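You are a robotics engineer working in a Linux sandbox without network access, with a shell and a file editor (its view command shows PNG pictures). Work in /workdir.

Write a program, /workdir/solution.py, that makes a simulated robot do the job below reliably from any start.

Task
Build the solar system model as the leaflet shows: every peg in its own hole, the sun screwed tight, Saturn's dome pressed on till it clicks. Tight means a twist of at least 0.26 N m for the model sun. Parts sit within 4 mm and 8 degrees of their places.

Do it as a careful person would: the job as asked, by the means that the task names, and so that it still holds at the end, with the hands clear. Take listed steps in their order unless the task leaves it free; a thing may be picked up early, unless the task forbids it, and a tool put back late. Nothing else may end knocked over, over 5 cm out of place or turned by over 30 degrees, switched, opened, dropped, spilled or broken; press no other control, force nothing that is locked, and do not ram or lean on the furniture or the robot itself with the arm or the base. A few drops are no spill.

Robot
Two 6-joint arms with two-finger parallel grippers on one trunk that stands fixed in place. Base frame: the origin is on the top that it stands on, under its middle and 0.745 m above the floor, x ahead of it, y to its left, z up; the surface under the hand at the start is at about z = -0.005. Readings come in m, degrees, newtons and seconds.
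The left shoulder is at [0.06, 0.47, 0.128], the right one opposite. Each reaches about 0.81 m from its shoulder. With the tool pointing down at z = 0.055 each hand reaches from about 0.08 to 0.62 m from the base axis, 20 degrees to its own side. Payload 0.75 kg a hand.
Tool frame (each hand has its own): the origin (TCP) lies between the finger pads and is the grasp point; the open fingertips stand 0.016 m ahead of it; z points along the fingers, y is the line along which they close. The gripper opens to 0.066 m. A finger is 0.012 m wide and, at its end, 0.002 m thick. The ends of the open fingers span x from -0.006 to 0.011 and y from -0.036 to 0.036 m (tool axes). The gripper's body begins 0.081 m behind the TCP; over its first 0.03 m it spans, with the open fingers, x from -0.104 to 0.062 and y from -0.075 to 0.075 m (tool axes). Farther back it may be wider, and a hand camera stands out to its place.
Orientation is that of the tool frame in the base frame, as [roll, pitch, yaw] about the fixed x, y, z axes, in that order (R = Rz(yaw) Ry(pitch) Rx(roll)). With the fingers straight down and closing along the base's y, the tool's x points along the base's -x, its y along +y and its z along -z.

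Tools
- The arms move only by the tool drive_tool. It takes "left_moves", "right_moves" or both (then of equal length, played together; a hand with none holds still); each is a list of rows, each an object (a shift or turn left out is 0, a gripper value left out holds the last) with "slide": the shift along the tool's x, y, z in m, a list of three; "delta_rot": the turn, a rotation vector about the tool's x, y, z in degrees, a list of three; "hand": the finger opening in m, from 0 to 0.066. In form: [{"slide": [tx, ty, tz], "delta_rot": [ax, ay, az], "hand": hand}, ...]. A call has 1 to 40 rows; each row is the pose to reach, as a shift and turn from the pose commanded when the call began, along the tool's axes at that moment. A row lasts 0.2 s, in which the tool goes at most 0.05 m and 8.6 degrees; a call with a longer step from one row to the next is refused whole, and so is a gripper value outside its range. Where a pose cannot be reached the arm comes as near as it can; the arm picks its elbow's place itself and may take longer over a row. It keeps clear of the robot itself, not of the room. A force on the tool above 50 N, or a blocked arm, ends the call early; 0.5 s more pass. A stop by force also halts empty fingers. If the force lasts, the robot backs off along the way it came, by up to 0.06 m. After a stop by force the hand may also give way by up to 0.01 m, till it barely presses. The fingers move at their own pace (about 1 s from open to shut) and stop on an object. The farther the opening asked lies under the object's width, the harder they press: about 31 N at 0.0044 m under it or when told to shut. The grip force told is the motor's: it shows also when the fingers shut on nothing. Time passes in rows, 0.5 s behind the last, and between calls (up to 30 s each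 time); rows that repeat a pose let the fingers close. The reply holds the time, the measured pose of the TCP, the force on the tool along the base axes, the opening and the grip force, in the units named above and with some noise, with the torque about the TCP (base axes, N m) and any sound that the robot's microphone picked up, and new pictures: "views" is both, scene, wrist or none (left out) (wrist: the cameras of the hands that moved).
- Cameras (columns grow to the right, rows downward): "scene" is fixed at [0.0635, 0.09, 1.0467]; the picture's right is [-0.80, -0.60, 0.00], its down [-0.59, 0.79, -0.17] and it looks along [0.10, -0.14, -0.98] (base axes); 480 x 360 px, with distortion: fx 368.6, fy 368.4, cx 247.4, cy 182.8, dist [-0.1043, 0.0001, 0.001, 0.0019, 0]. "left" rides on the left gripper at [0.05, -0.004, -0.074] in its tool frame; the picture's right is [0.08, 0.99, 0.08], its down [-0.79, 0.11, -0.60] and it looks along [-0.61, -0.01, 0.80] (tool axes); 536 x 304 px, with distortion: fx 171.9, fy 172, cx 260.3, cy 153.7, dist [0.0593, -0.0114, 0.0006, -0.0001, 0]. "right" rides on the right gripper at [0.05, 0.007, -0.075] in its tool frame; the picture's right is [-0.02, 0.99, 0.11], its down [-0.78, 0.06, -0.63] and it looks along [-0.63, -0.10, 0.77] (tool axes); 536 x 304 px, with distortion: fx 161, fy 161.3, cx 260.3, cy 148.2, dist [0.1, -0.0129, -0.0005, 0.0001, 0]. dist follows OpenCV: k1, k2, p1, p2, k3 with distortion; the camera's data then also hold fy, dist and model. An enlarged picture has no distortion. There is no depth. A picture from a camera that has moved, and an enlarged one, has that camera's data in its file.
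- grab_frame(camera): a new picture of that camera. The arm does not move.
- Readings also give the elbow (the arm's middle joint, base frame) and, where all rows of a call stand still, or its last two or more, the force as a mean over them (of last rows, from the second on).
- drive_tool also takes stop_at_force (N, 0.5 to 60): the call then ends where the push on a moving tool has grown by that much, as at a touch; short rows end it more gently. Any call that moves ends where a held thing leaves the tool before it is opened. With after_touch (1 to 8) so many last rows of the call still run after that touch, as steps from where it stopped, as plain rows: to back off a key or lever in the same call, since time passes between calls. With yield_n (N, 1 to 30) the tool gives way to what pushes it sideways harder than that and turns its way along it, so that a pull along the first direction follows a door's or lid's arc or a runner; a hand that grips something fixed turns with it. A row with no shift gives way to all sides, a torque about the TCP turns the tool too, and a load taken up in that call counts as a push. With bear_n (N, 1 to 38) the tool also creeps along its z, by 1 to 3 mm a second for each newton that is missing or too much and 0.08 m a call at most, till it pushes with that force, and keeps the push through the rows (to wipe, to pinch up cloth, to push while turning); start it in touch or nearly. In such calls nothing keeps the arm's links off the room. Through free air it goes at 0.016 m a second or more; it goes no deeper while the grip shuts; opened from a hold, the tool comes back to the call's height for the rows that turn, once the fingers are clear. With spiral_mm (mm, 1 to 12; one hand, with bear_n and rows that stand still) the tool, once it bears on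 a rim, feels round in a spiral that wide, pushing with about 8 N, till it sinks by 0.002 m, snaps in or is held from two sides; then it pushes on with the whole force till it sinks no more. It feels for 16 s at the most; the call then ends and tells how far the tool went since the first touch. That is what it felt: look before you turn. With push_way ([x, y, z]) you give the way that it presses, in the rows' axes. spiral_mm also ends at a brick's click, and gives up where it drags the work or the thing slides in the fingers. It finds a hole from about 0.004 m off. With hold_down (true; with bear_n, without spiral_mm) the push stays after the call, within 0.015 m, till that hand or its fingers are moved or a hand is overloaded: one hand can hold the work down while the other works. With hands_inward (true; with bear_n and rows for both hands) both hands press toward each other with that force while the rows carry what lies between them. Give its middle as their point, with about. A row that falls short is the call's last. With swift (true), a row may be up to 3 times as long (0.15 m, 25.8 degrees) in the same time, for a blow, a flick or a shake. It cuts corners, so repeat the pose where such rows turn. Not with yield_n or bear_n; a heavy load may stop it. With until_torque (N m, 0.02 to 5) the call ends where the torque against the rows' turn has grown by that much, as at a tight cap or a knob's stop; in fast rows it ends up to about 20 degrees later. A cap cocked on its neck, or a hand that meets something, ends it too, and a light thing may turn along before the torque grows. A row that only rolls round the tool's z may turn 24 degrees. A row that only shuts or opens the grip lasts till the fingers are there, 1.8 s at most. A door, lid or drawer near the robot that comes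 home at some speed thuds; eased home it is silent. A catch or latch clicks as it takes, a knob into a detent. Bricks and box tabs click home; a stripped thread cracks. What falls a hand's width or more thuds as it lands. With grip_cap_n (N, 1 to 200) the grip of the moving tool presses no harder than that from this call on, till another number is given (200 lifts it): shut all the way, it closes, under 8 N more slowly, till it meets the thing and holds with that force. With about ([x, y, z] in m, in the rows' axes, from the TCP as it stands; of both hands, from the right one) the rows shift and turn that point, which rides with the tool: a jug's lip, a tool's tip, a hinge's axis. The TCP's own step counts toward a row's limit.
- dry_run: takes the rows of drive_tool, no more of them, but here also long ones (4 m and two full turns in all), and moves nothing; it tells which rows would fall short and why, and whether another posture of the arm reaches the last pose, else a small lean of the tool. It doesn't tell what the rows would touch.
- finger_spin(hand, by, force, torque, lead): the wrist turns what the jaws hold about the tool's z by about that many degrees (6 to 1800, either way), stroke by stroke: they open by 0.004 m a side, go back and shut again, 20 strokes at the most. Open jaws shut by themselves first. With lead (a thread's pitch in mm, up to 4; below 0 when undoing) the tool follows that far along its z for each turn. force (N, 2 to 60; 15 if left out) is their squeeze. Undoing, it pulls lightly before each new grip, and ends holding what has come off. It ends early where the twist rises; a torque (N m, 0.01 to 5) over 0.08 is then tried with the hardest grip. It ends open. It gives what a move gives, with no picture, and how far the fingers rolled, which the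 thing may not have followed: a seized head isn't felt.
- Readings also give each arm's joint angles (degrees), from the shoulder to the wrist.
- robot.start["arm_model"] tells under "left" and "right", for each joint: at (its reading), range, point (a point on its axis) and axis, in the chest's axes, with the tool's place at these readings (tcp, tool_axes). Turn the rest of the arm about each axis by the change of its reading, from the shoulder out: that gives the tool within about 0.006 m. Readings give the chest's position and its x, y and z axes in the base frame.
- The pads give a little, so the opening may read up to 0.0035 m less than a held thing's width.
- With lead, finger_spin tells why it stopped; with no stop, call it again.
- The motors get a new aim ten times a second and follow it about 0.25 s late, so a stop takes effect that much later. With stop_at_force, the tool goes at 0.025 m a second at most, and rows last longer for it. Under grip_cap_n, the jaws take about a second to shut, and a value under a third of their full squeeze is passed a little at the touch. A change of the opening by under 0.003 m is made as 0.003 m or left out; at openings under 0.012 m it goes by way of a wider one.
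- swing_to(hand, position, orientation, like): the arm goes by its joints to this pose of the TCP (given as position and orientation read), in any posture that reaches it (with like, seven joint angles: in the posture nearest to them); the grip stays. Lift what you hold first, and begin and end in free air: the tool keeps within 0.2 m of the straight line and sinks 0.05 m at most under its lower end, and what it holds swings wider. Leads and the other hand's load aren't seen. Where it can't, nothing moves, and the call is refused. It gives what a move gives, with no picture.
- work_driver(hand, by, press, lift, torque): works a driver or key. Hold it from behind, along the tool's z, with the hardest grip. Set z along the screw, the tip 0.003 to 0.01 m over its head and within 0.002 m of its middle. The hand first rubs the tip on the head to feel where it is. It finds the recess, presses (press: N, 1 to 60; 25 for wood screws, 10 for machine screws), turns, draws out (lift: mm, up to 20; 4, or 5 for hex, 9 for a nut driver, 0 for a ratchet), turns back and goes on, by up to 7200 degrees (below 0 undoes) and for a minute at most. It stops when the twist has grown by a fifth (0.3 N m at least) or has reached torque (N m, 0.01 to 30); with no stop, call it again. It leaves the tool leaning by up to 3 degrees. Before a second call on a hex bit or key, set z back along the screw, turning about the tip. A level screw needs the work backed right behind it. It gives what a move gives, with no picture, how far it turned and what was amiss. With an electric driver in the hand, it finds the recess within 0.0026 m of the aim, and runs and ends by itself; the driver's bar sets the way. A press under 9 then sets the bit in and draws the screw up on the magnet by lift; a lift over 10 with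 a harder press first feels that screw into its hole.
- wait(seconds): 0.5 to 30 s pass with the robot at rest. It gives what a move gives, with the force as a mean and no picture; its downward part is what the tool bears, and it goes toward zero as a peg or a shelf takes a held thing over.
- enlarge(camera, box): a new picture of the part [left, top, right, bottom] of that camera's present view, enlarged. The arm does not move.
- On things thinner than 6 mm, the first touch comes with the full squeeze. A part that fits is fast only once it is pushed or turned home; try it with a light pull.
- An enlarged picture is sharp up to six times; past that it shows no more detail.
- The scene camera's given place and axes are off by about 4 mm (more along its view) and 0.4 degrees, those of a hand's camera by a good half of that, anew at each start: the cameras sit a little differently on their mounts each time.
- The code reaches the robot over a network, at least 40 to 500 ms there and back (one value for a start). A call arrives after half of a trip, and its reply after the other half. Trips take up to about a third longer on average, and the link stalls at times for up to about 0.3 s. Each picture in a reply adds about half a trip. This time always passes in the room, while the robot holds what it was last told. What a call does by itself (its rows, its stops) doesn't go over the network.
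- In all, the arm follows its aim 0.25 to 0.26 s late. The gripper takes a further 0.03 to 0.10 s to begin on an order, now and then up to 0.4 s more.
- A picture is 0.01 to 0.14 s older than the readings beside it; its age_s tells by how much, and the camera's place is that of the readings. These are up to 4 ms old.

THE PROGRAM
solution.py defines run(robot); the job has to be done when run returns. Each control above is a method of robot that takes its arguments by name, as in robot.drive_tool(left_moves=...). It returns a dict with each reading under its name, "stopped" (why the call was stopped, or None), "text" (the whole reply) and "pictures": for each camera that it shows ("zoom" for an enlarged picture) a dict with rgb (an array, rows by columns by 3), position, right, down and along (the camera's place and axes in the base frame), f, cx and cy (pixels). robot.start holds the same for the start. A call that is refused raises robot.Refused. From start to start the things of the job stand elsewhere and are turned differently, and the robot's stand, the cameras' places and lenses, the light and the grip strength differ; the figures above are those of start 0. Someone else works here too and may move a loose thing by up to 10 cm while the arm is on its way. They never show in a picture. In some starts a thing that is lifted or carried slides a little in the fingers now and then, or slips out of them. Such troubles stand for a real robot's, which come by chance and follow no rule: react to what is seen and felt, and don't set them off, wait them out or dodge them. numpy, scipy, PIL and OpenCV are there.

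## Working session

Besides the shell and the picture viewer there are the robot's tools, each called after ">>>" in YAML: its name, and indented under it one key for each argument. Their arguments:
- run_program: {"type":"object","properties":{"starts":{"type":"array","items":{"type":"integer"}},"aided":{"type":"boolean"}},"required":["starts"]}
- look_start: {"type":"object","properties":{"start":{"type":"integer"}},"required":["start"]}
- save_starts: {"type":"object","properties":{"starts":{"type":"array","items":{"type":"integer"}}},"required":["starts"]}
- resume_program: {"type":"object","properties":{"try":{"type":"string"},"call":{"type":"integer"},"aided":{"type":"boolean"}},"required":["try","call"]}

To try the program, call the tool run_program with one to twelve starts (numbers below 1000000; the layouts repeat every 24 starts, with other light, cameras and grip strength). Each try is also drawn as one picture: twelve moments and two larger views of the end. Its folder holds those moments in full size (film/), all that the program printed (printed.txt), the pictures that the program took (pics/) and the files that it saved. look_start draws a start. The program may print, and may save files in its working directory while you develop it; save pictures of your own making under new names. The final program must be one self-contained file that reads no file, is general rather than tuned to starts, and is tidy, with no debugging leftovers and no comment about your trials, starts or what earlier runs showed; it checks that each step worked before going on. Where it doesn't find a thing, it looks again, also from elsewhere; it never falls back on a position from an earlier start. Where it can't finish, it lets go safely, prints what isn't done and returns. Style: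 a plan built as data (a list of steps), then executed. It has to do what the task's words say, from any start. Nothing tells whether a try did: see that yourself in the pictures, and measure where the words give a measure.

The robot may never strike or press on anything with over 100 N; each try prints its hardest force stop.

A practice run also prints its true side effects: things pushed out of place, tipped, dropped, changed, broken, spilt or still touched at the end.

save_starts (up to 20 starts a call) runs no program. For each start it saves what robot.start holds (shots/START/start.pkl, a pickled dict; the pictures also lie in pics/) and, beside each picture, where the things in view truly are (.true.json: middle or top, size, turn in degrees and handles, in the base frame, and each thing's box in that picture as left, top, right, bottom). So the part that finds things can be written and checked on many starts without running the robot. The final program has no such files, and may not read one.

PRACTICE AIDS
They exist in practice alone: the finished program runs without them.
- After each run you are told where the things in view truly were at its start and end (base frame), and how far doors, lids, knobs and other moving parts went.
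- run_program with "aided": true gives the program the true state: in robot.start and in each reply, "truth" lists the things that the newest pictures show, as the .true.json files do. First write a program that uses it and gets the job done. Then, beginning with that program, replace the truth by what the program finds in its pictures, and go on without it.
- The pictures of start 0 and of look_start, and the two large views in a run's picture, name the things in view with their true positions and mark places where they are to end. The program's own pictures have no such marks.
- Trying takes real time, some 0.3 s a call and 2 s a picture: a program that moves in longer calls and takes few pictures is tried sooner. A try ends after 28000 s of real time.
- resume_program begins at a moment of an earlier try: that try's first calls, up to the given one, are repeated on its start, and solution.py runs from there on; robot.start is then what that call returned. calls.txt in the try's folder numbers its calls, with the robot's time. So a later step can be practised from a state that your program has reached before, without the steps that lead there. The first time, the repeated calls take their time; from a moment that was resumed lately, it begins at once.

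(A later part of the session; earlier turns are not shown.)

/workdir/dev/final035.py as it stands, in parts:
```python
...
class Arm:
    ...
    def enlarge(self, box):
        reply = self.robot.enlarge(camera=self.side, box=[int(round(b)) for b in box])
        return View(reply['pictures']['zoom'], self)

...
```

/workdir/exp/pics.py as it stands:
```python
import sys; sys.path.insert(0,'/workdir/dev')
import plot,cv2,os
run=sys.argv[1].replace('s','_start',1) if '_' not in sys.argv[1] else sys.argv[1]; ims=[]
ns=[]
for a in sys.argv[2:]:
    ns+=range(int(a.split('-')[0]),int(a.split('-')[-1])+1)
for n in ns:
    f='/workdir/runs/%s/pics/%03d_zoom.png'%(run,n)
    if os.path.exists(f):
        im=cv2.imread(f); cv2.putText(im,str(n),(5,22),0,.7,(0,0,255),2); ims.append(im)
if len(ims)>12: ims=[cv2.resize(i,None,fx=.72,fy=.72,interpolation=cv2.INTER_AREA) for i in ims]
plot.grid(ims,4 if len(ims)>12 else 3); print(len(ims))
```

View /tmp/m.png

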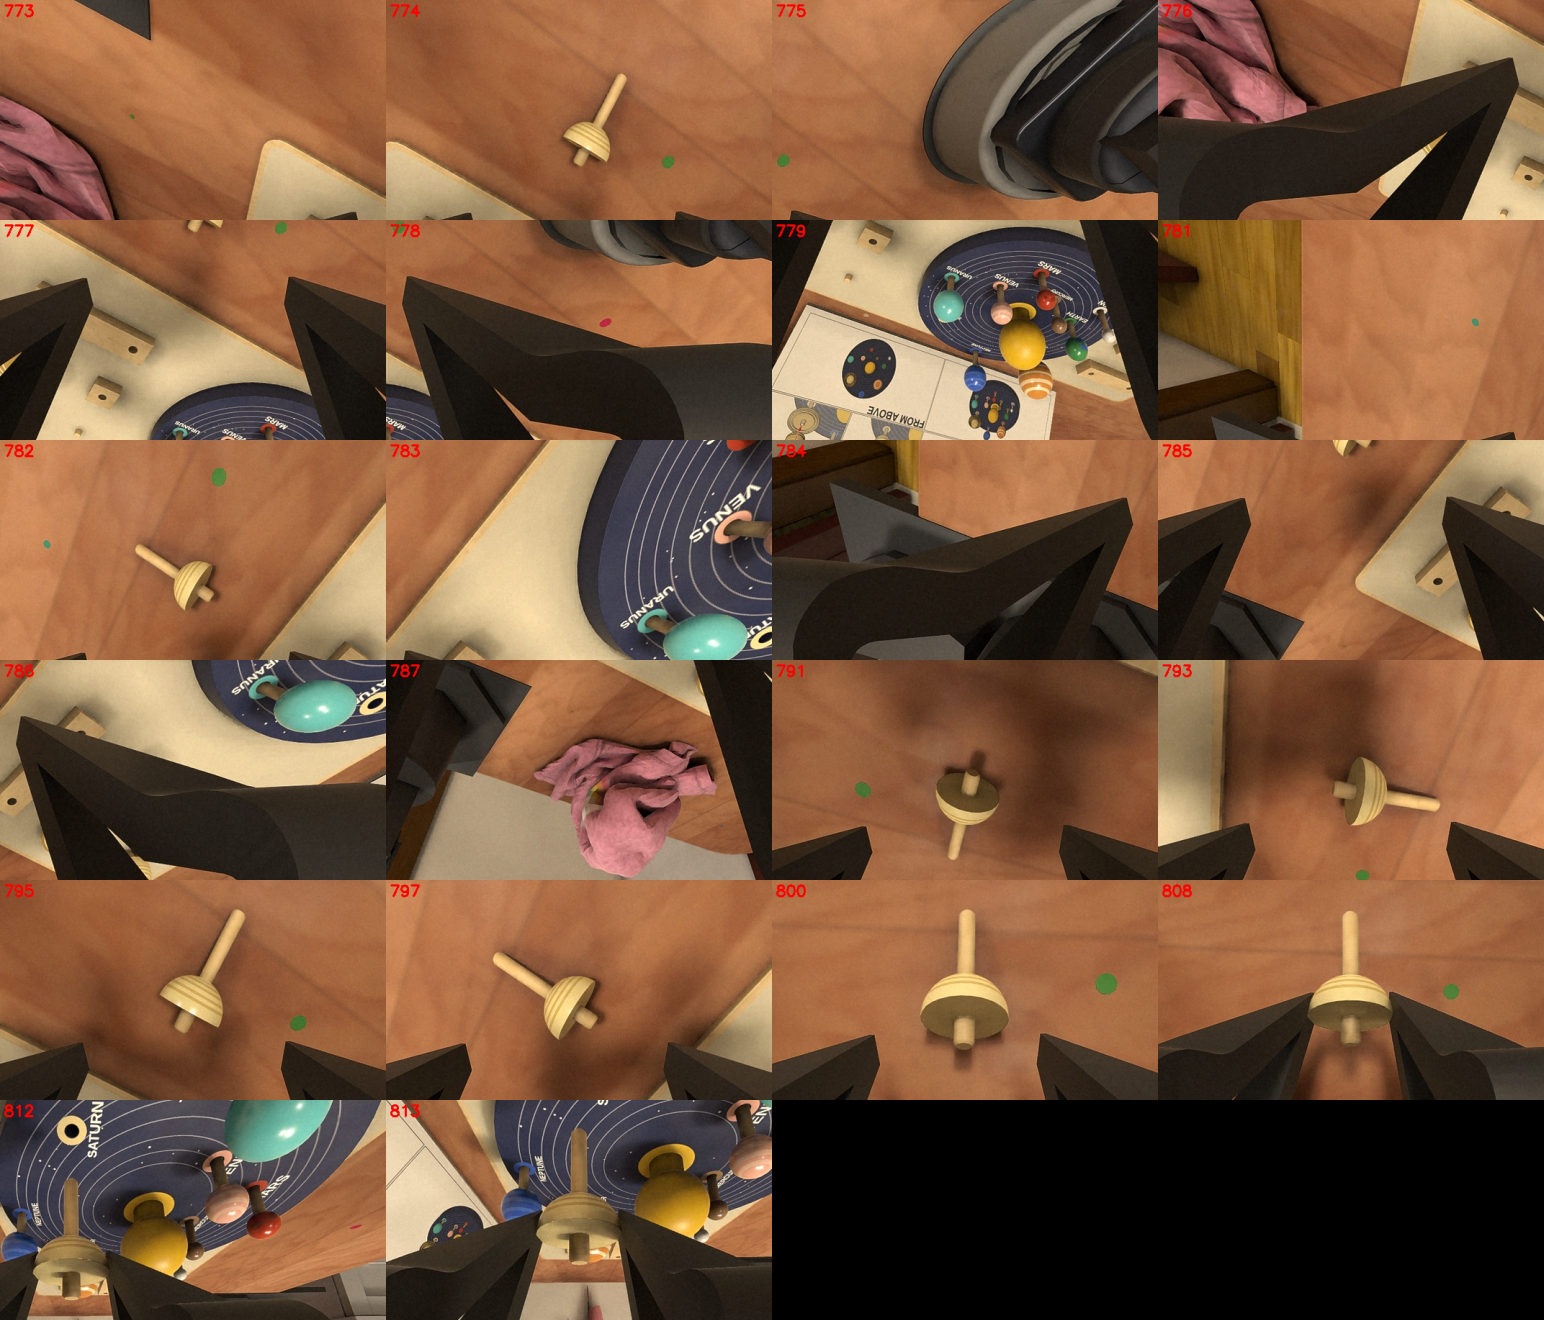

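```bash
cd /workdir && cat src/25_parts.py src/40_plan.py
```

```text
# ------------------------------------------------------------------ the loose parts

def spread_directions(n):
    z, azimuth = np.linspace(1, -.85, n), np.arange(n) * np.pi * (3 - 5 ** .5)
    return np.c_[np.sqrt(1 - z * z)[:, None] * np.c_[np.cos(azimuth), np.sin(azimuth)], z]


DIRECTIONS = spread_directions(5000)


class Part:
    """One part: its ball's centre and its upward axis.  What lies under floor is hidden."""

    def __init__(self, name, scale, centre, axis=UP, floor=-np.inf):
        shape = SHAPES[name]
        self.name, self.scale, self.centre, self.axis = name, scale, centre, axis
        self.radius, self.floor = scale * shape.radius, floor
        self.span, self.rods = scale * np.array(shape.span), scale * np.array(shape.rods)
        self.prints = [(scale * r, scale * height, step) for r, height, step in shape.prints]
        self.length, self.top = -self.rods[:, 1].min(), max(self.span[1], self.rods[:, 2].max())
        self.match = self.support = 0.

    def at(self, centre, axis=UP, floor=-np.inf):
        return Part(self.name, self.scale, centre, axis, floor)

    def moved(self, shift, R=np.eye(3)):
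        return self.at(shift + R @ self.centre, R @ self.axis)

    @property
    def foot(self):
        return self.centre - self.length * self.axis

    @property
    def tilt(self):
        return angle_between(self.axis, UP)

    @property
    def lying_tilt(self):
        return np.arccos((self.radius - self.rods[0, 0]) / self.length)

    @property
    def least_height(self):
        """How near its centre can come to the ground."""
        return min(self.radius, self.length, self.top)

    def bounds(self, margin=.004):
        return np.r_[self.centre + (1.2 * self.radius + margin) * SIX_WAYS,
                     self.foot + (self.rods[0, 0] + margin) * SIX_WAYS]

    def on_ball(self, X):
        return norm(X - self.centre, axis=-1) < 1.05 * self.radius

    def contains(self, X):
        height = (X - self.centre) @ self.axis
        far2 = dot(X - self.centre, X - self.centre)
        inside = (far2 < (self.radius - 1e-4) ** 2) & within(height, *self.span)
        for radius, bottom, top in self.rods:
            inside |= (far2 - height ** 2 < (radius - 1e-4) ** 2) & within(height, bottom, top)
        return inside

    def outline(self, view, rods, prints):
        """The edges that this view would show: points, the directions across them, and steps."""
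        sight = self.centre - view.C
        round_sight = circle(48) @ tip_over(UP, sight).T
        sine = min(self.radius / norm(sight), .9)
        X = self.radius * (np.sqrt(1 - sine ** 2) * round_sight - sine * unit(sight))
        exists = within(X @ self.axis, *self.span) | (not rods)
        lines = [(X[exists], np.cross(sight, round_sight)[exists], 0)]
        circles = list(self.prints) if prints else []
        for radius, bottom, top in self.rods if rods else []:
            circles += [(radius, height, 0) for height in {bottom, top or bottom}]
            side = np.cross(self.axis, sight)
            sine, side = min(radius / norm(side), 1), unit(side)
            core = np.arange(bottom + .001, top, .002)[:, None] * self.axis
            for way in (1, -1):
                spoke = way * np.sqrt(1 - sine ** 2) * side + sine * np.cross(self.axis, side)
                lines.append((core + radius * spoke, np.tile(way * self.axis, (len(core), 1)), 0))
        spokes = circle(48) @ tip_over(UP, self.axis).T
        for radius, height, step in circles:
            some = spokes[::3 if radius < .01 else 1]
            lines.append((height * self.axis + radius * some, np.cross(some, self.axis), step))
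        X, T, steps = (np.concatenate(column) for column in
                       zip(*[(self.centre + X, T, np.full(len(X), step)) for X, T, step in lines]))
        rays = unit(X - view.C)
        hidden = self.contains(X - np.geomspace(.0007, .07, 22)[:, None, None] * rays).any(0)
        grazing = (steps != 0) & (self.span[1] > 0) & (dot(unit(X - self.centre), rays) > -.35)
        merging = ~self.on_ball(X) & (abs(norm(np.cross(rays, sight), axis=1) - self.radius) < .001)
        seen = view.shows(X) & ~hidden & ~grazing & ~merging & (X[:, 2] > self.floor)
        return X[seen], unit(np.cross(T, rays))[seen], steps[seen]

    def edge_offsets(self, view, reach, rods=True):
        """Outline points, their normals, pixels per metre and each edge's offset (or nan)."""
        prints = rods and (reach <= .002 or self.name != 'dome')
        X, N, steps = self.outline(view, rods, prints)
        if len(X) == 0:
            return X, N, X[:, 0], X[:, 0]
        uv = view.pixel(X)
        n = (view.pixel(X + 1e-4 * N) - uv) / 1e-4
        zoom, n = norm(n, axis=1), unit(n)
        span, gap = np.maximum(zoom * reach, 2.5), np.maximum(.8, zoom * .00015)[:, None, None]
        line = uv[:, None] + (np.linspace(-1, 1, 25) * span[:, None])[..., None] * n[:, None]
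        along = n[:, None, ::-1] * [1.5, -1.5]
        a, b = (sum((sample(view.rgb, line + gap * (way * n[:, None] + k * along)) + 10.) ** 2
                    for k in (-1, 0, 1)) for way in (1, -1))
        slope = (a - b) / a.mean(1, keepdims=True) ** .75
        response = np.where(steps[:, None] == 0, norm(slope, axis=-1),
                            np.maximum(0, .6 * steps[:, None] * slope.sum(-1)))
        response *= 1 - .5 * np.linspace(-1, 1, 25) ** 2
        at, place, ok = peak(response)
        ok &= response[at] > .5 + 2 * np.percentile(response, 15, axis=1)
        return X, N, zoom, np.where(ok, place * span, np.nan)

    def offset_to(self, other):
        return np.r_[other.centre - self.centre, np.cross(self.axis, other.axis)]

    def fit(self, views, reaches=(.003, .0015, .001), rods=True, slack=.2, expected=None):
        """Move the part onto its edges in these views; match becomes the share that is found.

        Beside the pose, the unknowns are how thick the ball and the rods look and each view's aim.
        """
        for reach in reaches:
            rows, errors = [], []
            for i, view in enumerate(views):
                X, N, zoom, error = self.edge_offsets(view, reach, rods)
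                on_ball, aims = self.on_ball(X), np.zeros((len(X), 2 * len(views)))
                aims[:, 2 * i:2 * i + 2] = N @ view.M[:, :2] * norm(self.centre - view.C)
                J = np.c_[N, np.cross(X - self.centre, N), on_ball, ~on_ball, aims]
                weight = np.minimum(1, (2500 / zoom) ** .5)
                rows.append(J * (zoom * weight)[:, None])
                errors.append(error * weight)
            error = np.concatenate(errors + [[]])
            found = np.isfinite(error)
            if found.sum() < 12:
                self.match, self.support = 0., -np.inf
                return self
            back = np.r_[self.offset_to(expected or self), np.zeros(2 + 2 * len(views))]
            shift = np.hypot(.0006 if expected else .005, norm(back[:3]))
            lean = np.hypot(slack, norm(back[3:]) / 2)
            prior = np.repeat([shift, lean, .00007, .0004], [3, 3, 2, 2 * len(views)])
            x, left, _ = robust_step(np.concatenate(rows)[found], error[found], prior,
                                     floor=.35, start=3000 * reach, likely=back)
            self.centre, self.axis = self.centre + x[:3], rot(x[3:6]) @ self.axis
        self.match = (abs(left) < max(.6, 35 * self.radius)).sum() / (len(error) + 10)
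        self.support = (self.match - .5) * (len(error) + 10)
        return self

    def proof(self, view, rods=True):
        """How much of the outline parts two colours, with a warm one inside the rods."""
        X, N, zoom, error = self.edge_offsets(view, .0007, rods)
        if self.match == 0 or len(X) == 0:
            return -np.inf
        beside = np.array([X + .0012 * N, X - .0012 * N])
        outer, inner = np.sqrt(sample(view.rgb, view.pixel(beside)) + 10.)
        proof = np.minimum(norm(outer - inner, axis=1) / 1.5, 1) * (abs(error) < .4 + .00015 * zoom)
        cold = (inner[:, 2] > inner[:, 0]) & ~self.on_ball(X)
        return np.sum(np.where(cold, -1, proof - .2))

    def refit(self, view, slack, held=False):
        """The best fit in one view near this pose; slack is how far its axis may be off."""
        def merit(part, rods):
            evidence = part.support if self.prints else part.proof(view, rods)
            return evidence - 2 * np.log(1 + (norm(part.foot - self.foot) / .002) ** 2)

        def best_of(poses, rods):
            tries = [self.at(*pose, self.floor).fit([view], (.002, .001, .0007), rods, slack, self)
                     for pose in poses]
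            return max(tries, key=lambda part: merit(part, rods))

        shifts = scatter(view.tool[1][:, 1], 5) if held else scatter(self.centre - view.C, 3)
        slips = np.outer(np.arange(-.01, .011, .004), self.axis)
        poses = [(self.centre + shift, self.axis) for shift in np.r_[.003 * shifts, slips]]
        best = best_of(poses, self.name in SATURN + ('jupiter',))
        for spread in [.15, .075] if slack > .01 else []:
            axes = unit(best.axis + spread * scatter(best.axis, 3))
            best, poses = best_of(poses + [(best.centre, axis) for axis in axes], True), poses[:1]
        return best

    def likely_axes(self, views, count=6):
        """The axes for which both sides of the peg or collar would lie on edges."""
        radius = self.rods[0, 0]
        heights = np.linspace(self.radius + .001, self.length - .002, 5)[:, None, None]
        score = 0
        for view in views:
            sight = self.centre - view.C
            side = unit(np.cross(DIRECTIONS, sight))
            for way in (1, -1):
                X = self.centre - heights * DIRECTIONS + way * radius * side
                a, b = (np.sqrt(sample(view.rgb, view.pixel(X + step * side)) + 10.)
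                        for step in (-.0015, .0015))
                beside = angle_between(X - view.C, sight) > (self.radius + .002) / norm(sight)
                contrast = np.minimum(norm(a - b, axis=-1), 2) - 1
                score += (contrast * (beside & view.shows(X))).sum(0)
        axes = []
        for _ in range(count):
            axes.append(DIRECTIONS[np.argmax(score)])
            score = np.where(DIRECTIONS @ axes[-1] > .98, -np.inf, score)
        return axes

    def recognise(self, views, possible):
        """Fit a part of which only the rough place is known."""
        def merit(part):
            return possible(part), part.support

        views = best_views(views, self.centre, self.radius)
        tries = [self.at(self.centre, self.axis, self.floor).fit(views, (.001, .001))]
        if self.name in SATURN:
            upright = self.at(self.centre).fit(views, (.004, .0025, .0015), slack=.001)
            tries.append(upright.fit(views, (.001, .001)))
        if self.length > self.radius:
            ball = self.at(self.centre).fit(views, (.004, .002, .001), rods=False)
            if ball.match > (.25 if self.name == 'bowl' else .42):
                axes = ball.likely_axes(views)
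                axes += [unit(unit(flat(axis)) * np.tan(self.lying_tilt) + UP) for axis in axes[:2]]
                tries += [self.at(ball.centre, axis).fit(views) for axis in axes + [UP, self.axis]]
        for _ in range(3):    # a short collar is caught only from nearly the right axis
            best = max(tries, key=merit)
            if self.name == 'sun' and .5 < best.match < .85:
                axes = unit(best.axis + .15 * scatter(best.axis, 2))
                tries += [self.at(best.centre, axis).fit(views) for axis in axes]
        return max(tries, key=merit)

    def colour_error(self, views):
        """How far the ball's hue lies from its usual ones."""
        spots = self.centre + self.radius * np.r_[.35 * circle(8), .7 * circle(12)]
        seen = [sample(v.rgb, v.pixel(spots[None]))[0][v.shows(spots)] + 1.
                for v in best_views(views, self.centre, self.radius)]
        hues = unit(np.concatenate(seen + [np.zeros((1, 3))]))
        return norm(np.median(hues, axis=0) - SHAPES[self.name].colour, axis=-1).min()


def best_views(views, centre, radius, count=6):
    """The pictures, from different places, that show most of a ball there."""
    points = centre + radius * SIX_WAYS
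    rated = [(v.shows(points).mean() ** 2 * v.f ** .3 / norm(centre - v.C), v)
             for v in views if v.inside(v.pixel(centre))]
    chosen = []
    for rating, view in sorted(rated, key=lambda pair: -pair[0]):
        if rating > 0 and all(norm(view.C - other.C) > .01 for other in chosen):
            chosen.append(view)
    return chosen[:count]


class EdgeVotes:
    """Proposes places for round things: each edge votes for the centres that would explain it."""

    def __init__(self, views):
        self.edges = []
        for view in views:
            rays, across, widths = view.edges()
            sectors = (np.arctan2(across[:, 1], across[:, 0]) * 4 / np.pi + 8).astype('i1')
            columns = view.C[None], rays, across, unit(flat(across)), widths
            self.edges.append([sectors] + [column.T.astype('f4', order='C') for column in columns])

    def places(self, radius, height, is_ball, count):
        radius, height, cell = np.float32([radius, height, .001 + radius / 10])
        corner, shape = np.array([[-.05], [-.6]], 'f4'), (int(.75 / cell), int(1.2 / cell))
        votes = np.zeros((*shape, 8), 'f4')
        for edges, way in itertools.product(self.edges, (1, -1)):
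            sectors, eye, rays, across, level, widths = edges
            start = eye + way * radius * (across if is_ball else level)
            far = (height - start[2]) / rays[2]
            i, j = ((start[:2] + far * rays[:2] - corner) / cell).astype('i4')
            ok = (far > 0) & (i > 0) & (j > 0) & (i < shape[0]) & (j < shape[1])
            index = (i * shape[1] + j) * 8 + ((sectors + 2 * way) & 7)
            np.add.at(votes.ravel(), index[ok], (far * widths)[ok])
        votes = cv2.GaussianBlur(votes, (3, 3), .7) / radius
        score = np.log(votes + .03).mean(2) - .5 * np.log(cv2.blur(votes, (9, 9)) + .03).mean(2)
        tops = np.argwhere(score == cv2.dilate(score, np.ones((7, 7))))
        tops = tops[np.argsort(-score[tops[:, 0], tops[:, 1]])[:count]]
        return [(score[tuple(top)], np.r_[corner[:, 0] + cell * (top + .5), height])
                for top in tops]


def find_parts(names, views, disc, possible, hints=()):
    """The named parts that show in the views at possible places.

    Hints are poses to try first, for a lost part; that one may also lie on top of something.
    """
    def guesses(part):
        yield from hints
        low = disc.world([0, 0, TABLE_LEVEL])[2] + part.least_height
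        standing = part.length + (STUD_HEIGHT if hints else -.018)
        high = disc.origin[2] + max(standing, part.least_height)
        kinds = {'ring': [False], 'bowl': [False, True]}.get(part.name, [True])
        places = [place for height in np.arange(high, low - .002, -.003) for is_ball in kinds
                  for place in votes.places(part.radius, height, is_ball, 30)]
        tried = []
        for _, centre in sorted(places, key=lambda place: -place[0]):
            new = all(norm(centre - other) > .008 for other in tried)
            if new and possible(part.at(centre, -UP)):
                tried.append(centre)
                yield part.at(centre)

    votes, found, parts = EdgeVotes(views), [], {}
    queues = {name: guesses(Part(name, disc.scale, None)) for name in names}
    for count in (30, 30, 60):
        doubtful = [queues[name] for name in names if name not in parts or parts[name].match < .7]
        for guess in [guess for queue in doubtful for guess in itertools.islice(queue, count)]:
            if guess.colour_error(views) < .28:
                part = guess.recognise(views, possible)
                if part.match > .4 and possible(part):
                    found.append((part.match - part.colour_error(views), part))
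        parts = {}
        for rating, part in sorted(found, key=lambda pair: -pair[0]):
            free = all(norm(part.centre - other.centre) > max(part.radius, other.radius)
                       for other in parts.values())
            if rating > .3 and free and part.name not in parts:
                parts[part.name] = part
    return parts


# ------------------------------------------------------------------ choosing poses

def hand_points(opening):
    """Points on the fingers, their rail, the cameras and the wrist, in tool axes."""
    points = [block([-.022, 0, .022], np.linspace(-.077, .077, 13), [-.07, -.098]),
              block([.042, .054, .066], [-.014, 0, .014], [-.067, -.095]),
              block(np.linspace(-.12, -.06, 5), [-.026, 0, .026], [-.092, -.14])]
    points += [.048 * circle(10) + z * UP for z in (-.135, -.17, -.205, -.24)]
    for z in (.016, .01, .004, -.004, -.014, -.025, -.036, -.047, -.06):
        low, high, thick = (np.interp(z, [-.047, .016], ends)
                            for ends in ([-.03, -.005], [.032, .011], [.027, .003]))
        ys = np.outer([1, -1], [opening / 2, opening / 2 + thick]).ravel()
        points.append(block(np.linspace(low, high, 3), ys, [z]))
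    return np.concatenate(points)


def opening_for(part):
    return min(OPEN, 2 * part.radius + .016)


class Terrain:
    """The heights of all that the hands keep clear of, widened by several margins."""
    CELL, CORNER, SHAPE = .002, np.array([-.2, -.8]), (550, 800)

    def __init__(self, board, leaflet, disc, parts, tried):
        self.middle, self.tried = disc.origin, tried
        xy = self.CORNER + self.CELL * (np.moveaxis(np.indices(self.SHAPE), 0, -1) + .5)
        X = np.dstack([xy, np.zeros(self.SHAPE)])
        x, y, _ = np.moveaxis(board.local(X), -1, 0)
        on_board = (abs(x) < BOARD_HALF[0]) & (abs(y) < BOARD_HALF[1])
        level = np.where(on_board, BOARD_LEVEL, TABLE_LEVEL)
        level[norm(disc.local(X)[..., :2], axis=-1) < DISC_RADIUS] = 0
        along, behind, _ = np.moveaxis((X - leaflet.middle) @ leaflet.axes, -1, 0)
        card = np.minimum(LEAFLET_SLOPE * (behind + .008), 10 * (leaflet.half + .035 - abs(along)))
        clutter = np.minimum(x - .39, .11)
        level = np.maximum(level, TABLE_LEVEL + np.maximum(np.minimum(card, .28), clutter))
        self.ground = board.origin[2] + board.scale * level
        for mx, my, half_x, half_y, top in FIXTURES:
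            level[(abs(x - mx) < half_x) & (abs(y - my) < half_y)] = top
        height = board.origin[2] + board.scale * level
        for radius, top in ((.055, .055), (.035, .105), (.024, 1.)):
            height[norm(xy, axis=-1) < radius] = top
        height[(abs(xy[..., 0]) < .11) & (abs(abs(xy[..., 1]) - .47) < .11)] = .025
        height[norm(abs(xy - [.06, 0]) - [0, .47], axis=-1) < .095] = .085
        for part in parts:
            bounds = part.bounds()
            X = block(*(np.arange(a, b, .0015) for a, b in zip(bounds.min(0), bounds.max(0))))
            X = X[part.contains(X)]
            np.maximum.at(height, self.cells(X), X[:, 2])
        self.maps = [cv2.dilate(height, cv2.getStructuringElement(cv2.MORPH_ELLIPSE, (n, n)))
                     for n in (3, 7, 13, 25)]
        self.maps[-1] = np.maximum(self.maps[0], np.minimum(self.maps[-1], board.origin[2] + .07))

    def cells(self, X):
        index = np.clip((X[..., :2] - self.CORNER) / self.CELL, 0, np.subtract(self.SHAPE, 1))
        return tuple(np.moveaxis(index.astype(int), -1, 0))

    def allows(self, part):
        """Whether the part could lie like this without being sunk in the ground."""
        centre, foot = (X[2] - self.ground[self.cells(X)] + .004 for X in (part.centre, part.foot))
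        return centre > part.least_height and foot > -HOLE_DEPTH * (part.name in HOLES)

    def depths(self, p, R, points):
        """For each margin, how deep these tool points would lie in the terrain."""
        X = p[:, None] + points @ inv(R)
        cells = self.cells(X)
        return np.array([(heights[cells] - X[..., 2]).max(1) for heights in self.maps])

    def rate(self, arm, goal, R, point, opening, back):
        """The cost of bringing a tool point to the goal with these axes, from so far back."""
        p = goal - np.einsum('...ij,...j', R, point)
        R = np.broadcast_to(R, p.shape + (3,))
        before = p - back * R[..., 2]
        above = flat(before) + UP * np.maximum(before[..., 2:], p[..., 2:] + .095)
        leeway = np.min([arm.leeway(place, R) for place in (p, before, above)], axis=0)
        ok, cost = leeway > 3 * DEG, np.full(leeway.shape, np.inf)
        points = hand_points(opening)
        depths = np.maximum(*(self.depths(place[ok], R[ok], points) for place in (p, before)))
        gap = np.minimum(*(arm.base_gap(place[ok], R[ok], points) for place in (p, before)))
        tilt = angle_between(R[ok][..., 2], -UP)
        elbow = arm.joints(p[ok], R[ok], arm.error)[:, 2]
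        cost[ok] = (np.clip(depths[:3].T / .003, 0, [5, 1, 1]) @ [20, 4, 1]
                    + (tilt / (30 * DEG)) ** 2
                    + np.exp(1 - leeway[ok] / (6 * DEG))
                    + np.exp((50 * DEG - elbow) / (15 * DEG))
                    + np.exp((.033 - gap) / .006))
        return cost

    def rate_holding(self, arm, part, R, point):
        """The cost of holding the part where it is."""
        cost = self.rate(arm, part.centre, R, point, opening_for(part), part.radius + .02)
        inward = flat(self.middle - part.centre)
        if norm(inward) < DISC_RADIUS:    # the camera has to see the disc
            leaning_out = (-R[..., 2] @ inward / .05).clip(0, 1)
            cost += (1 + R[..., 0] @ inward / .1) ** 2 * (.6 + leaning_out)
        for place, axes in self.tried:
            if norm(place - part.centre) < .01:
                cost += 10 * (norm(R - axes, axis=(-1, -2)) < .5)
        return cost


# Places between the pads for a ball's centre: x and z in tool axes, and a cost.
GRIP_POINTS = [(.002, .008, 0), (.002, .012, 1.5), (.005, .012, 2), (-.001, .012, 2)]
SPINS = turn(2, np.arange(24) * 15 * DEG)
Grasp = namedtuple('Grasp', 'cost arm axes point')


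def grasp_table(part):
    """Ways to take the part: the tool's axes against its axis, the grip point and the cost.

    The tool tilts about the closing line and leans across it.
    """
    most = 36 if part.name == 'sun' else 24 if part.radius > .01 else 12
    leans = [0] if part.name in SATURN else range(-most, most + 1, 12)
    tilts = [tilt for tilt in range(-136, 137, 8) if abs(abs(tilt) - part.tilt / DEG) < 73]
    shows_foot = 40 if part.name == 'sun' else 16
    rows = [(turn(0, lean * DEG) @ tool_axes(0., tilt * DEG), [x, 0, z],
             cost + (lean / 15) ** 2 + min(tilt - shows_foot, 0) ** 2 * shows_foot / 6400)
            for x, z, cost in GRIP_POINTS for lean in leans for tilt in tilts]
    if part.name == 'dome':    # the fingertips have to stay above the ring
        rows = [(tool_axes(0., np.arctan(slope)),
                 [.003 + x, 0, .0125 + .008 * abs(slope) - x * slope],
                 500 * abs(x) + 12 * abs(slope))
                for x in (-.003, 0, .003) for slope in np.linspace(-.56, .56, 9)]
    if part.name == 'ring':    # to lift it off a flat surface
        rows.append((tool_axes(0.), [.003, 0, .015], 4))
    return [np.array(column) for column in zip(*rows)]


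def rate_grasps(terrain, arm, table, part):
    """For each way to hold the part as it lies: the least cost and the tool's axes for that."""
    axes, points, costs = table
    lying = tip_over(UP, part.axis) @ turn(2, np.arctan2(part.axis[1], part.axis[0]))
    R = lying @ SPINS @ axes[:, None]
    cost = np.concatenate([terrain.rate_holding(arm, part, R[i:i + 40], points[i:i + 40, None])
                           for i in range(0, len(R), 40)])
    return cost.min(1) + costs / 2, R[np.arange(len(R)), cost.argmin(1)], points


def best_grasp(terrain, arms, part, goal):
    """The best way to take the part so that it can be put down as the goal."""
    grasps, table = [], grasp_table(part)
    for arm in arms:
        cost, axes, points = rate_grasps(terrain, arm, table, part)
        cost = cost + rate_grasps(terrain, arm, table, goal.moved(.003 * UP))[0]
        grasps.append(Grasp(cost.min(), arm, axes[cost.argmin()], points[cost.argmin()]))
    return min(grasps, key=lambda grasp: grasp.cost)
```

```bash
cd /workdir && python3 exp/pics.py 035s155 827-872
```

```text
18
```

View /tmp/m.png

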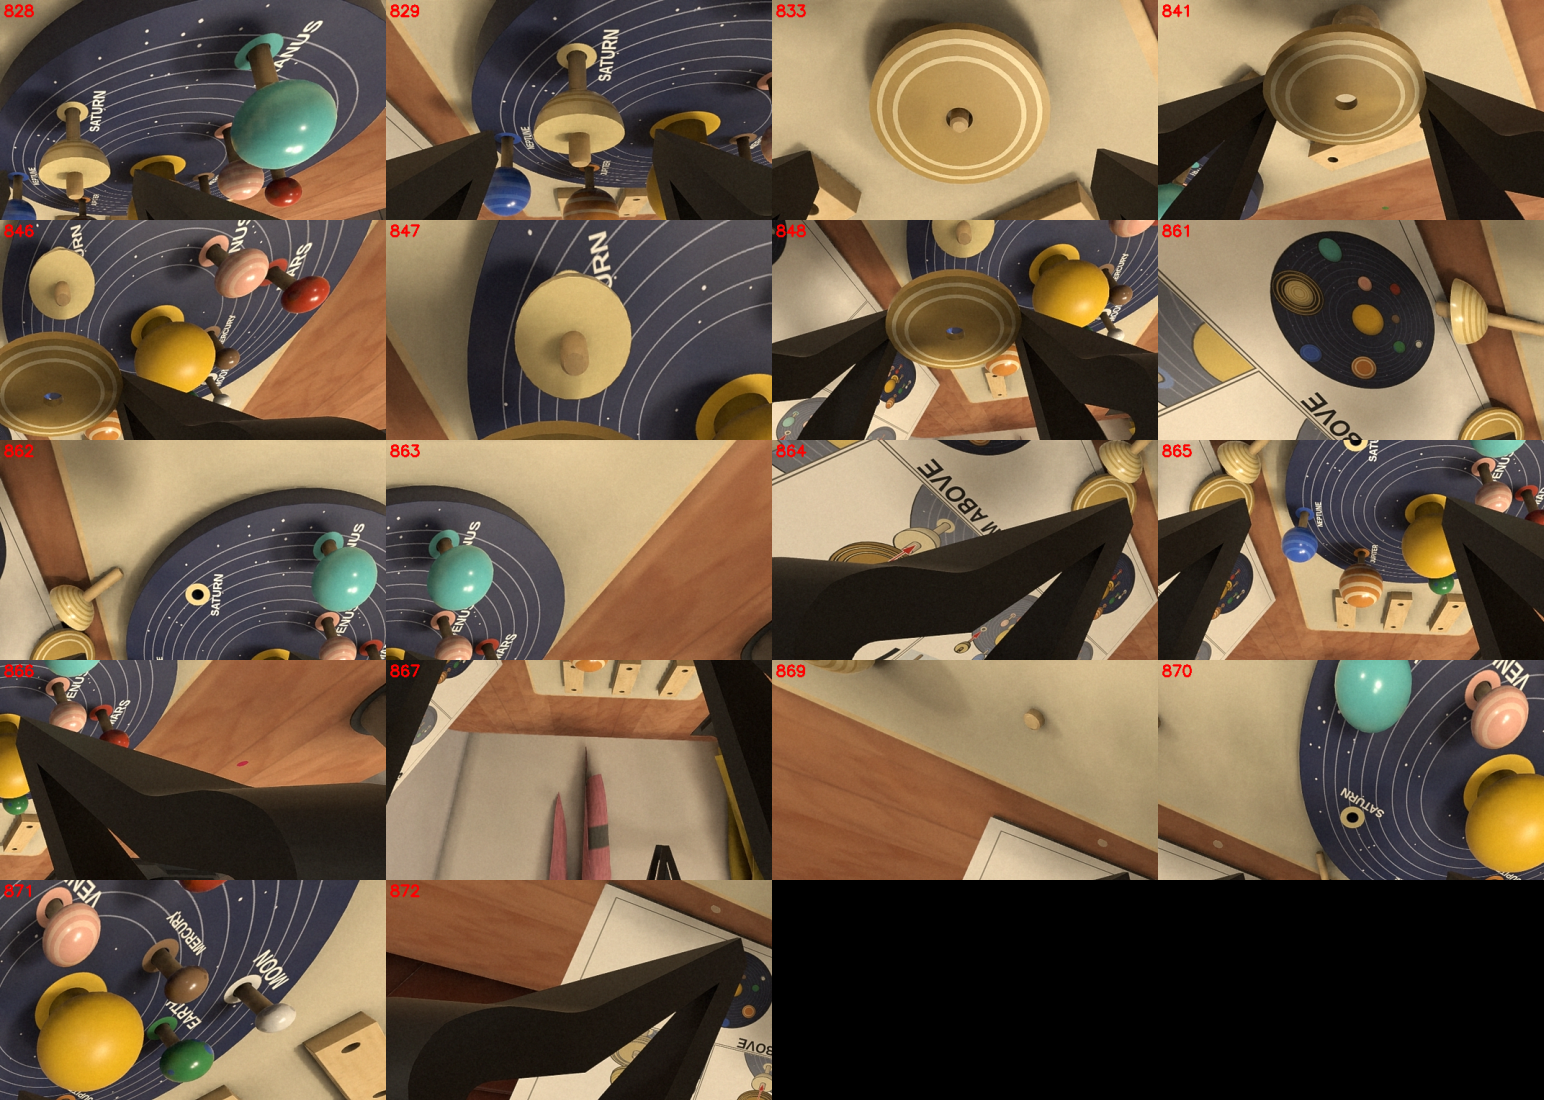

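```bash
cd /workdir && sed -n '790,806p' runs/035_start155/calls.txt | tr '\n' ';'; cat > solution.py <<'E'
def run(robot):
    print(robot.start['text'])
    r=robot.enlarge(camera='right',box=[160,60,380,185])
    for t in r.get('truth') or []:
        if 'saturn' in t['name'] or 'disc' in t['name']: print({k:v for k,v in t.items() if k not in ('box','boxes')})
    robot.enlarge(camera='right',box=[160,100,380,225])
E
```

```text
790 1147.9 s drive_tool;791 1148.1 s enlarge;792 1150.1 s enlarge;793 1152.1 s enlarge;794 1156.5 s drive_tool;795 1157.5 s drive_tool;796 1158.6 s drive_tool;797 1159.7 s drive_tool;798 1160.7 s drive_tool;799 1161.8 s drive_tool;800 1163.2 s drive_tool;801 1164.7 s drive_tool;802 1166.8 s drive_tool;803 1167.7 s swing_to;804 1169.5 s drive_tool;805 1169.7 s enlarge;806 1169.9 s enlarge;
```

>>> resume_program:
  try: "035_start155"
  call: 801
  aided: true

```text
start 155: the program ran to its end; ended at 1165 s after 2 calls; force stops 0; side effects: planets saturn is still touched; picture: runs/036_start155/film.png
truly, at the start (base frame, m): model venus middle [0.346, 0.325, 0.033], turned -60.0 degrees; model earth middle [0.153, 0.023, 0.028], turned -14.0 degrees; model mars middle [0.45, 0.346, 0.026], turned -82.0 degrees; model jupiter middle [0.454, 0.219, 0.041], turned -141.0 degrees; saturn bowl middle [0.332, -0.179, 0.035], turned 57.0 degrees; model uranus middle [0.317, 0.203, 0.036], turned 170.0 degrees; model neptune middle [0.396, 0.311, 0.036], turned 64.0 degrees; saturn ring middle [0.318, -0.238, 0.019], turned 88.0 degrees; model sun middle [0.403, -0.137, 0.035], turned -59.0 degrees; saturn dome middle [0.4, -0.242, 0.029], turned -93.0 degrees; orbit disc middle [0.337, 0.023, 0.021], turned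 -93.0 degrees; cream work board middle [0.337, 0.023, 0.012], turned -93.0 degrees; solar system leaflet middle [0.601, 0.009, 0.132], turned -93.0 degrees; pink t-shirt middle [0.342, -0.453, 0.031], its own corners (two of the hem, then the upper outer ends) [[0.343, -0.532, 0.001], [0.338, -0.459, 0.001], [0.443, -0.409, 0.0], [0.263, -0.503, 0.0]], the middle of its top edge [0.369, -0.37, 0.004], 20% lying open
truly, at the end (base frame, m): model mercury middle [0.295, 0.042, 0.035], turned -42.0 degrees; model venus middle [0.306, -0.021, 0.038], turned 12.0 degrees; model mars middle [0.267, 0.003, 0.037], turned -123.0 degrees; model jupiter middle [0.392, 0.081, 0.046], turned 140.0 degrees; saturn bowl middle [0.393, -0.043, 0.04], turned -167.0 degrees; model uranus middle [0.321, -0.071, 0.041], turned 103.0 degrees; model neptune middle [0.438, 0.025, 0.04], turned -74.0 degrees; model sun middle [0.336, 0.023, 0.054], turned -125.0 degrees; saturn dome middle [0.4, -0.242, 0.029], turned -93.0 degrees; orbit disc middle [0.336, 0.023, 0.021], turned -94.0 degrees; cream work board middle [0.337, 0.023, 0.012], turned -93.0 degrees; solar system leaflet middle [0.601, 0.009, 0.132], turned -93.0 degrees; pink t-shirt middle [0.342, -0.453, 0.031], its own corners (two of the hem, then the upper outer ends) [[0.343, -0.532, 0.001], [0.338, -0.459, 0.001], [0.443, -0.409, 0.0], [0.263, -0.503, 0.0]], the middle of its top edge [0.369, -0.37, 0.004], 20% lying open
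time_s: 1164.7
left_position: [0.2813, 0.4444, 0.2235]
left_orientation: [-177.4, 1.2, -177.5]
left_ft_force: [-0.2, 1.5, 0.3]
left_wrist_torque: [-0.07, -0.04, -0.08]
left_grip_width: 0.0559
left_gripper_force: 0.1
left_joint angles: [4.4, -26.9, 0.0, 116.8, 2.5, 88.7, 6.8]
left_elbow: [-0.022, 0.476, 0.423]
right_position: [0.3935, -0.0417, 0.0669]
right_orientation: [175.7, 19.0, -102.9]
right_ft_force: [2.2, 2.3, 11.7]
right_wrist_torque: [-0.08, 0.04, 0.01]
right_grip_width: 0.0308
right_gripper_force: 33.3
right_joint angles: [47.3, 31.7, 0.0, 77.2, 15.6, 57.6, -37.4]
right_elbow: [0.2009, -0.3171, 0.3521]
right joints allow a turn about the tool's z of: [210.0, -130.0]
chest position: [-0.0001, -0.0002, 0.1279]
chest axes: [[1.0, 0.0, 0.0001], [0.0, 1.0, 0.0], [-0.0001, 0.0, 1.0]]
{'name': 'saturn bowl', 'centre': [0.393, -0.043, 0.04], 'size': [0.033, 0.033, 0.059], 'yaw': -167.0, 'tilt': 2, 'foot_top_z': [0.009, 0.07]}
{'name': 'saturn ring', 'centre': [0.506, 0.019, 0.022], 'size': [0.054, 0.054, 0.004], 'yaw': -24.0, 'tilt': 131, 'foot_top_z': [-0.005, 0.048]}
{'name': 'saturn dome', 'centre': [0.4, -0.242, 0.029], 'size': [0.032, 0.033, 0.02], 'yaw': -93.0, 'tilt': 0, 'foot_top_z': [0.019, 0.039]}
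{'name': 'orbit disc', 'centre': [0.336, 0.023, 0.021], 'size': [0.232, 0.232, 0.031], 'yaw': -94.0, 'tilt': 0, 'foot_top_z': [0.005, 0.036]}
```

```bash
cd /workdir; cat solution.py; ls runs | tail -3
```

```text
def run(robot):
    print(robot.start['text'])
    r=robot.enlarge(camera='right',box=[160,60,380,185])
    for t in r.get('truth') or []:
        if 'saturn' in t['name'] or 'disc' in t['name']: print({k:v for k,v in t.items() if k not in ('box','boxes')})
    robot.enlarge(camera='right',box=[160,100,380,225])
035_start163
035_start171
036_start155
```

>>> resume_program:
  try: "035_start155"
  call: 799
  aided: true

```text
start 155: the program ran to its end; ended at 1162 s after 2 calls; force stops 0; side effects: planets saturn is still touched; planets ring is still touched; picture: runs/037_start155/film.png
truly, at the start (base frame, m): model venus middle [0.346, 0.325, 0.033], turned -60.0 degrees; model earth middle [0.153, 0.023, 0.028], turned -14.0 degrees; model mars middle [0.45, 0.346, 0.026], turned -82.0 degrees; model jupiter middle [0.454, 0.219, 0.041], turned -141.0 degrees; saturn bowl middle [0.332, -0.179, 0.035], turned 57.0 degrees; model uranus middle [0.317, 0.203, 0.036], turned 170.0 degrees; model neptune middle [0.396, 0.311, 0.036], turned 64.0 degrees; saturn ring middle [0.318, -0.238, 0.019], turned 88.0 degrees; model sun middle [0.403, -0.137, 0.035], turned -59.0 degrees; saturn dome middle [0.4, -0.242, 0.029], turned -93.0 degrees; orbit disc middle [0.337, 0.023, 0.021], turned -93.0 degrees; cream work board middle [0.337, 0.023, 0.012], turned -93.0 degrees; solar system leaflet middle [0.601, 0.009, 0.132], turned -93.0 degrees; pink t-shirt middle [0.342, -0.453, 0.031], its own corners (two of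 the hem, then the upper outer ends) [[0.343, -0.532, 0.001], [0.338, -0.459, 0.001], [0.443, -0.409, 0.0], [0.263, -0.503, 0.0]], the middle of its top edge [0.369, -0.37, 0.004], 20% lying open
truly, at the end (base frame, m): model mercury middle [0.295, 0.042, 0.035], turned -42.0 degrees; model venus middle [0.306, -0.021, 0.038], turned 12.0 degrees; model mars middle [0.267, 0.003, 0.037], turned -123.0 degrees; model jupiter middle [0.392, 0.081, 0.046], turned 140.0 degrees; saturn bowl middle [0.394, -0.043, 0.04], turned -166.0 degrees; model uranus middle [0.321, -0.071, 0.041], turned 103.0 degrees; model neptune middle [0.438, 0.025, 0.04], turned -74.0 degrees; saturn ring middle [0.393, -0.045, 0.071], turned 15.0 degrees; model sun middle [0.336, 0.023, 0.054], turned -125.0 degrees; saturn dome middle [0.4, -0.242, 0.029], turned -93.0 degrees; orbit disc middle [0.336, 0.023, 0.021], turned -94.0 degrees; cream work board middle [0.337, 0.023, 0.012], turned -93.0 degrees; solar system leaflet middle [0.601, 0.009, 0.132], turned -93.0 degrees; pink t-shirt middle [0.342, -0.453, 0.031], its own corners (two of the hem, then the upper outer ends) [[0.343, -0.532, 0.001], [0.338, -0.459, 0.001], [0.443, -0.409, 0.0], [0.263, -0.503, 0.0]], the middle of its top edge [0.369, -0.37, 0.004], 20% lying open
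time_s: 1161.8
left_position: [0.2816, 0.444, 0.2236]
left_orientation: [-177.2, 1.3, -177.6]
left_ft_force: [4.1, -0.2, 2.5]
left_wrist_torque: [-0.06, -0.04, -0.07]
left_grip_width: 0.0559
left_gripper_force: 0.1
left_joint angles: [4.3, -26.9, 0.0, 116.8, 2.6, 88.5, 6.7]
left_elbow: [-0.022, 0.476, 0.423]
right_position: [0.3935, -0.0415, 0.0714]
right_orientation: [175.5, 18.7, -102.6]
right_ft_force: [4.6, 4.9, 2.5]
right_wrist_torque: [-0.06, 0.03, -0.09]
right_grip_width: 0.0511
right_gripper_force: 28.9
right_joint angles: [47.3, 31.7, 0.0, 76.2, 15.4, 59.0, -37.3]
right_elbow: [0.2009, -0.3171, 0.3521]
right joints allow a turn about the tool's z of: [210.0, -130.0]
chest position: [-0.0001, -0.0002, 0.1279]
chest axes: [[1.0, 0.0, 0.0], [0.0, 1.0, 0.0], [0.0, 0.0, 1.0]]
{'name': 'saturn bowl', 'centre': [0.394, -0.043, 0.039], 'size': [0.033, 0.033, 0.059], 'yaw': -166.0, 'tilt': 1, 'foot_top_z': [0.01, 0.069]}
{'name': 'saturn ring', 'centre': [0.393, -0.044, 0.071], 'size': [0.054, 0.054, 0.004], 'yaw': 15.0, 'tilt': 3, 'foot_top_z': [0.067, 0.075]}
{'name': 'saturn dome', 'centre': [0.4, -0.242, 0.029], 'size': [0.032, 0.033, 0.02], 'yaw': -93.0, 'tilt': 0, 'foot_top_z': [0.019, 0.039]}
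{'name': 'orbit disc', 'centre': [0.336, 0.023, 0.021], 'size': [0.232, 0.232, 0.031], 'yaw': -94.0, 'tilt': 0, 'foot_top_z': [0.005, 0.036]}
```

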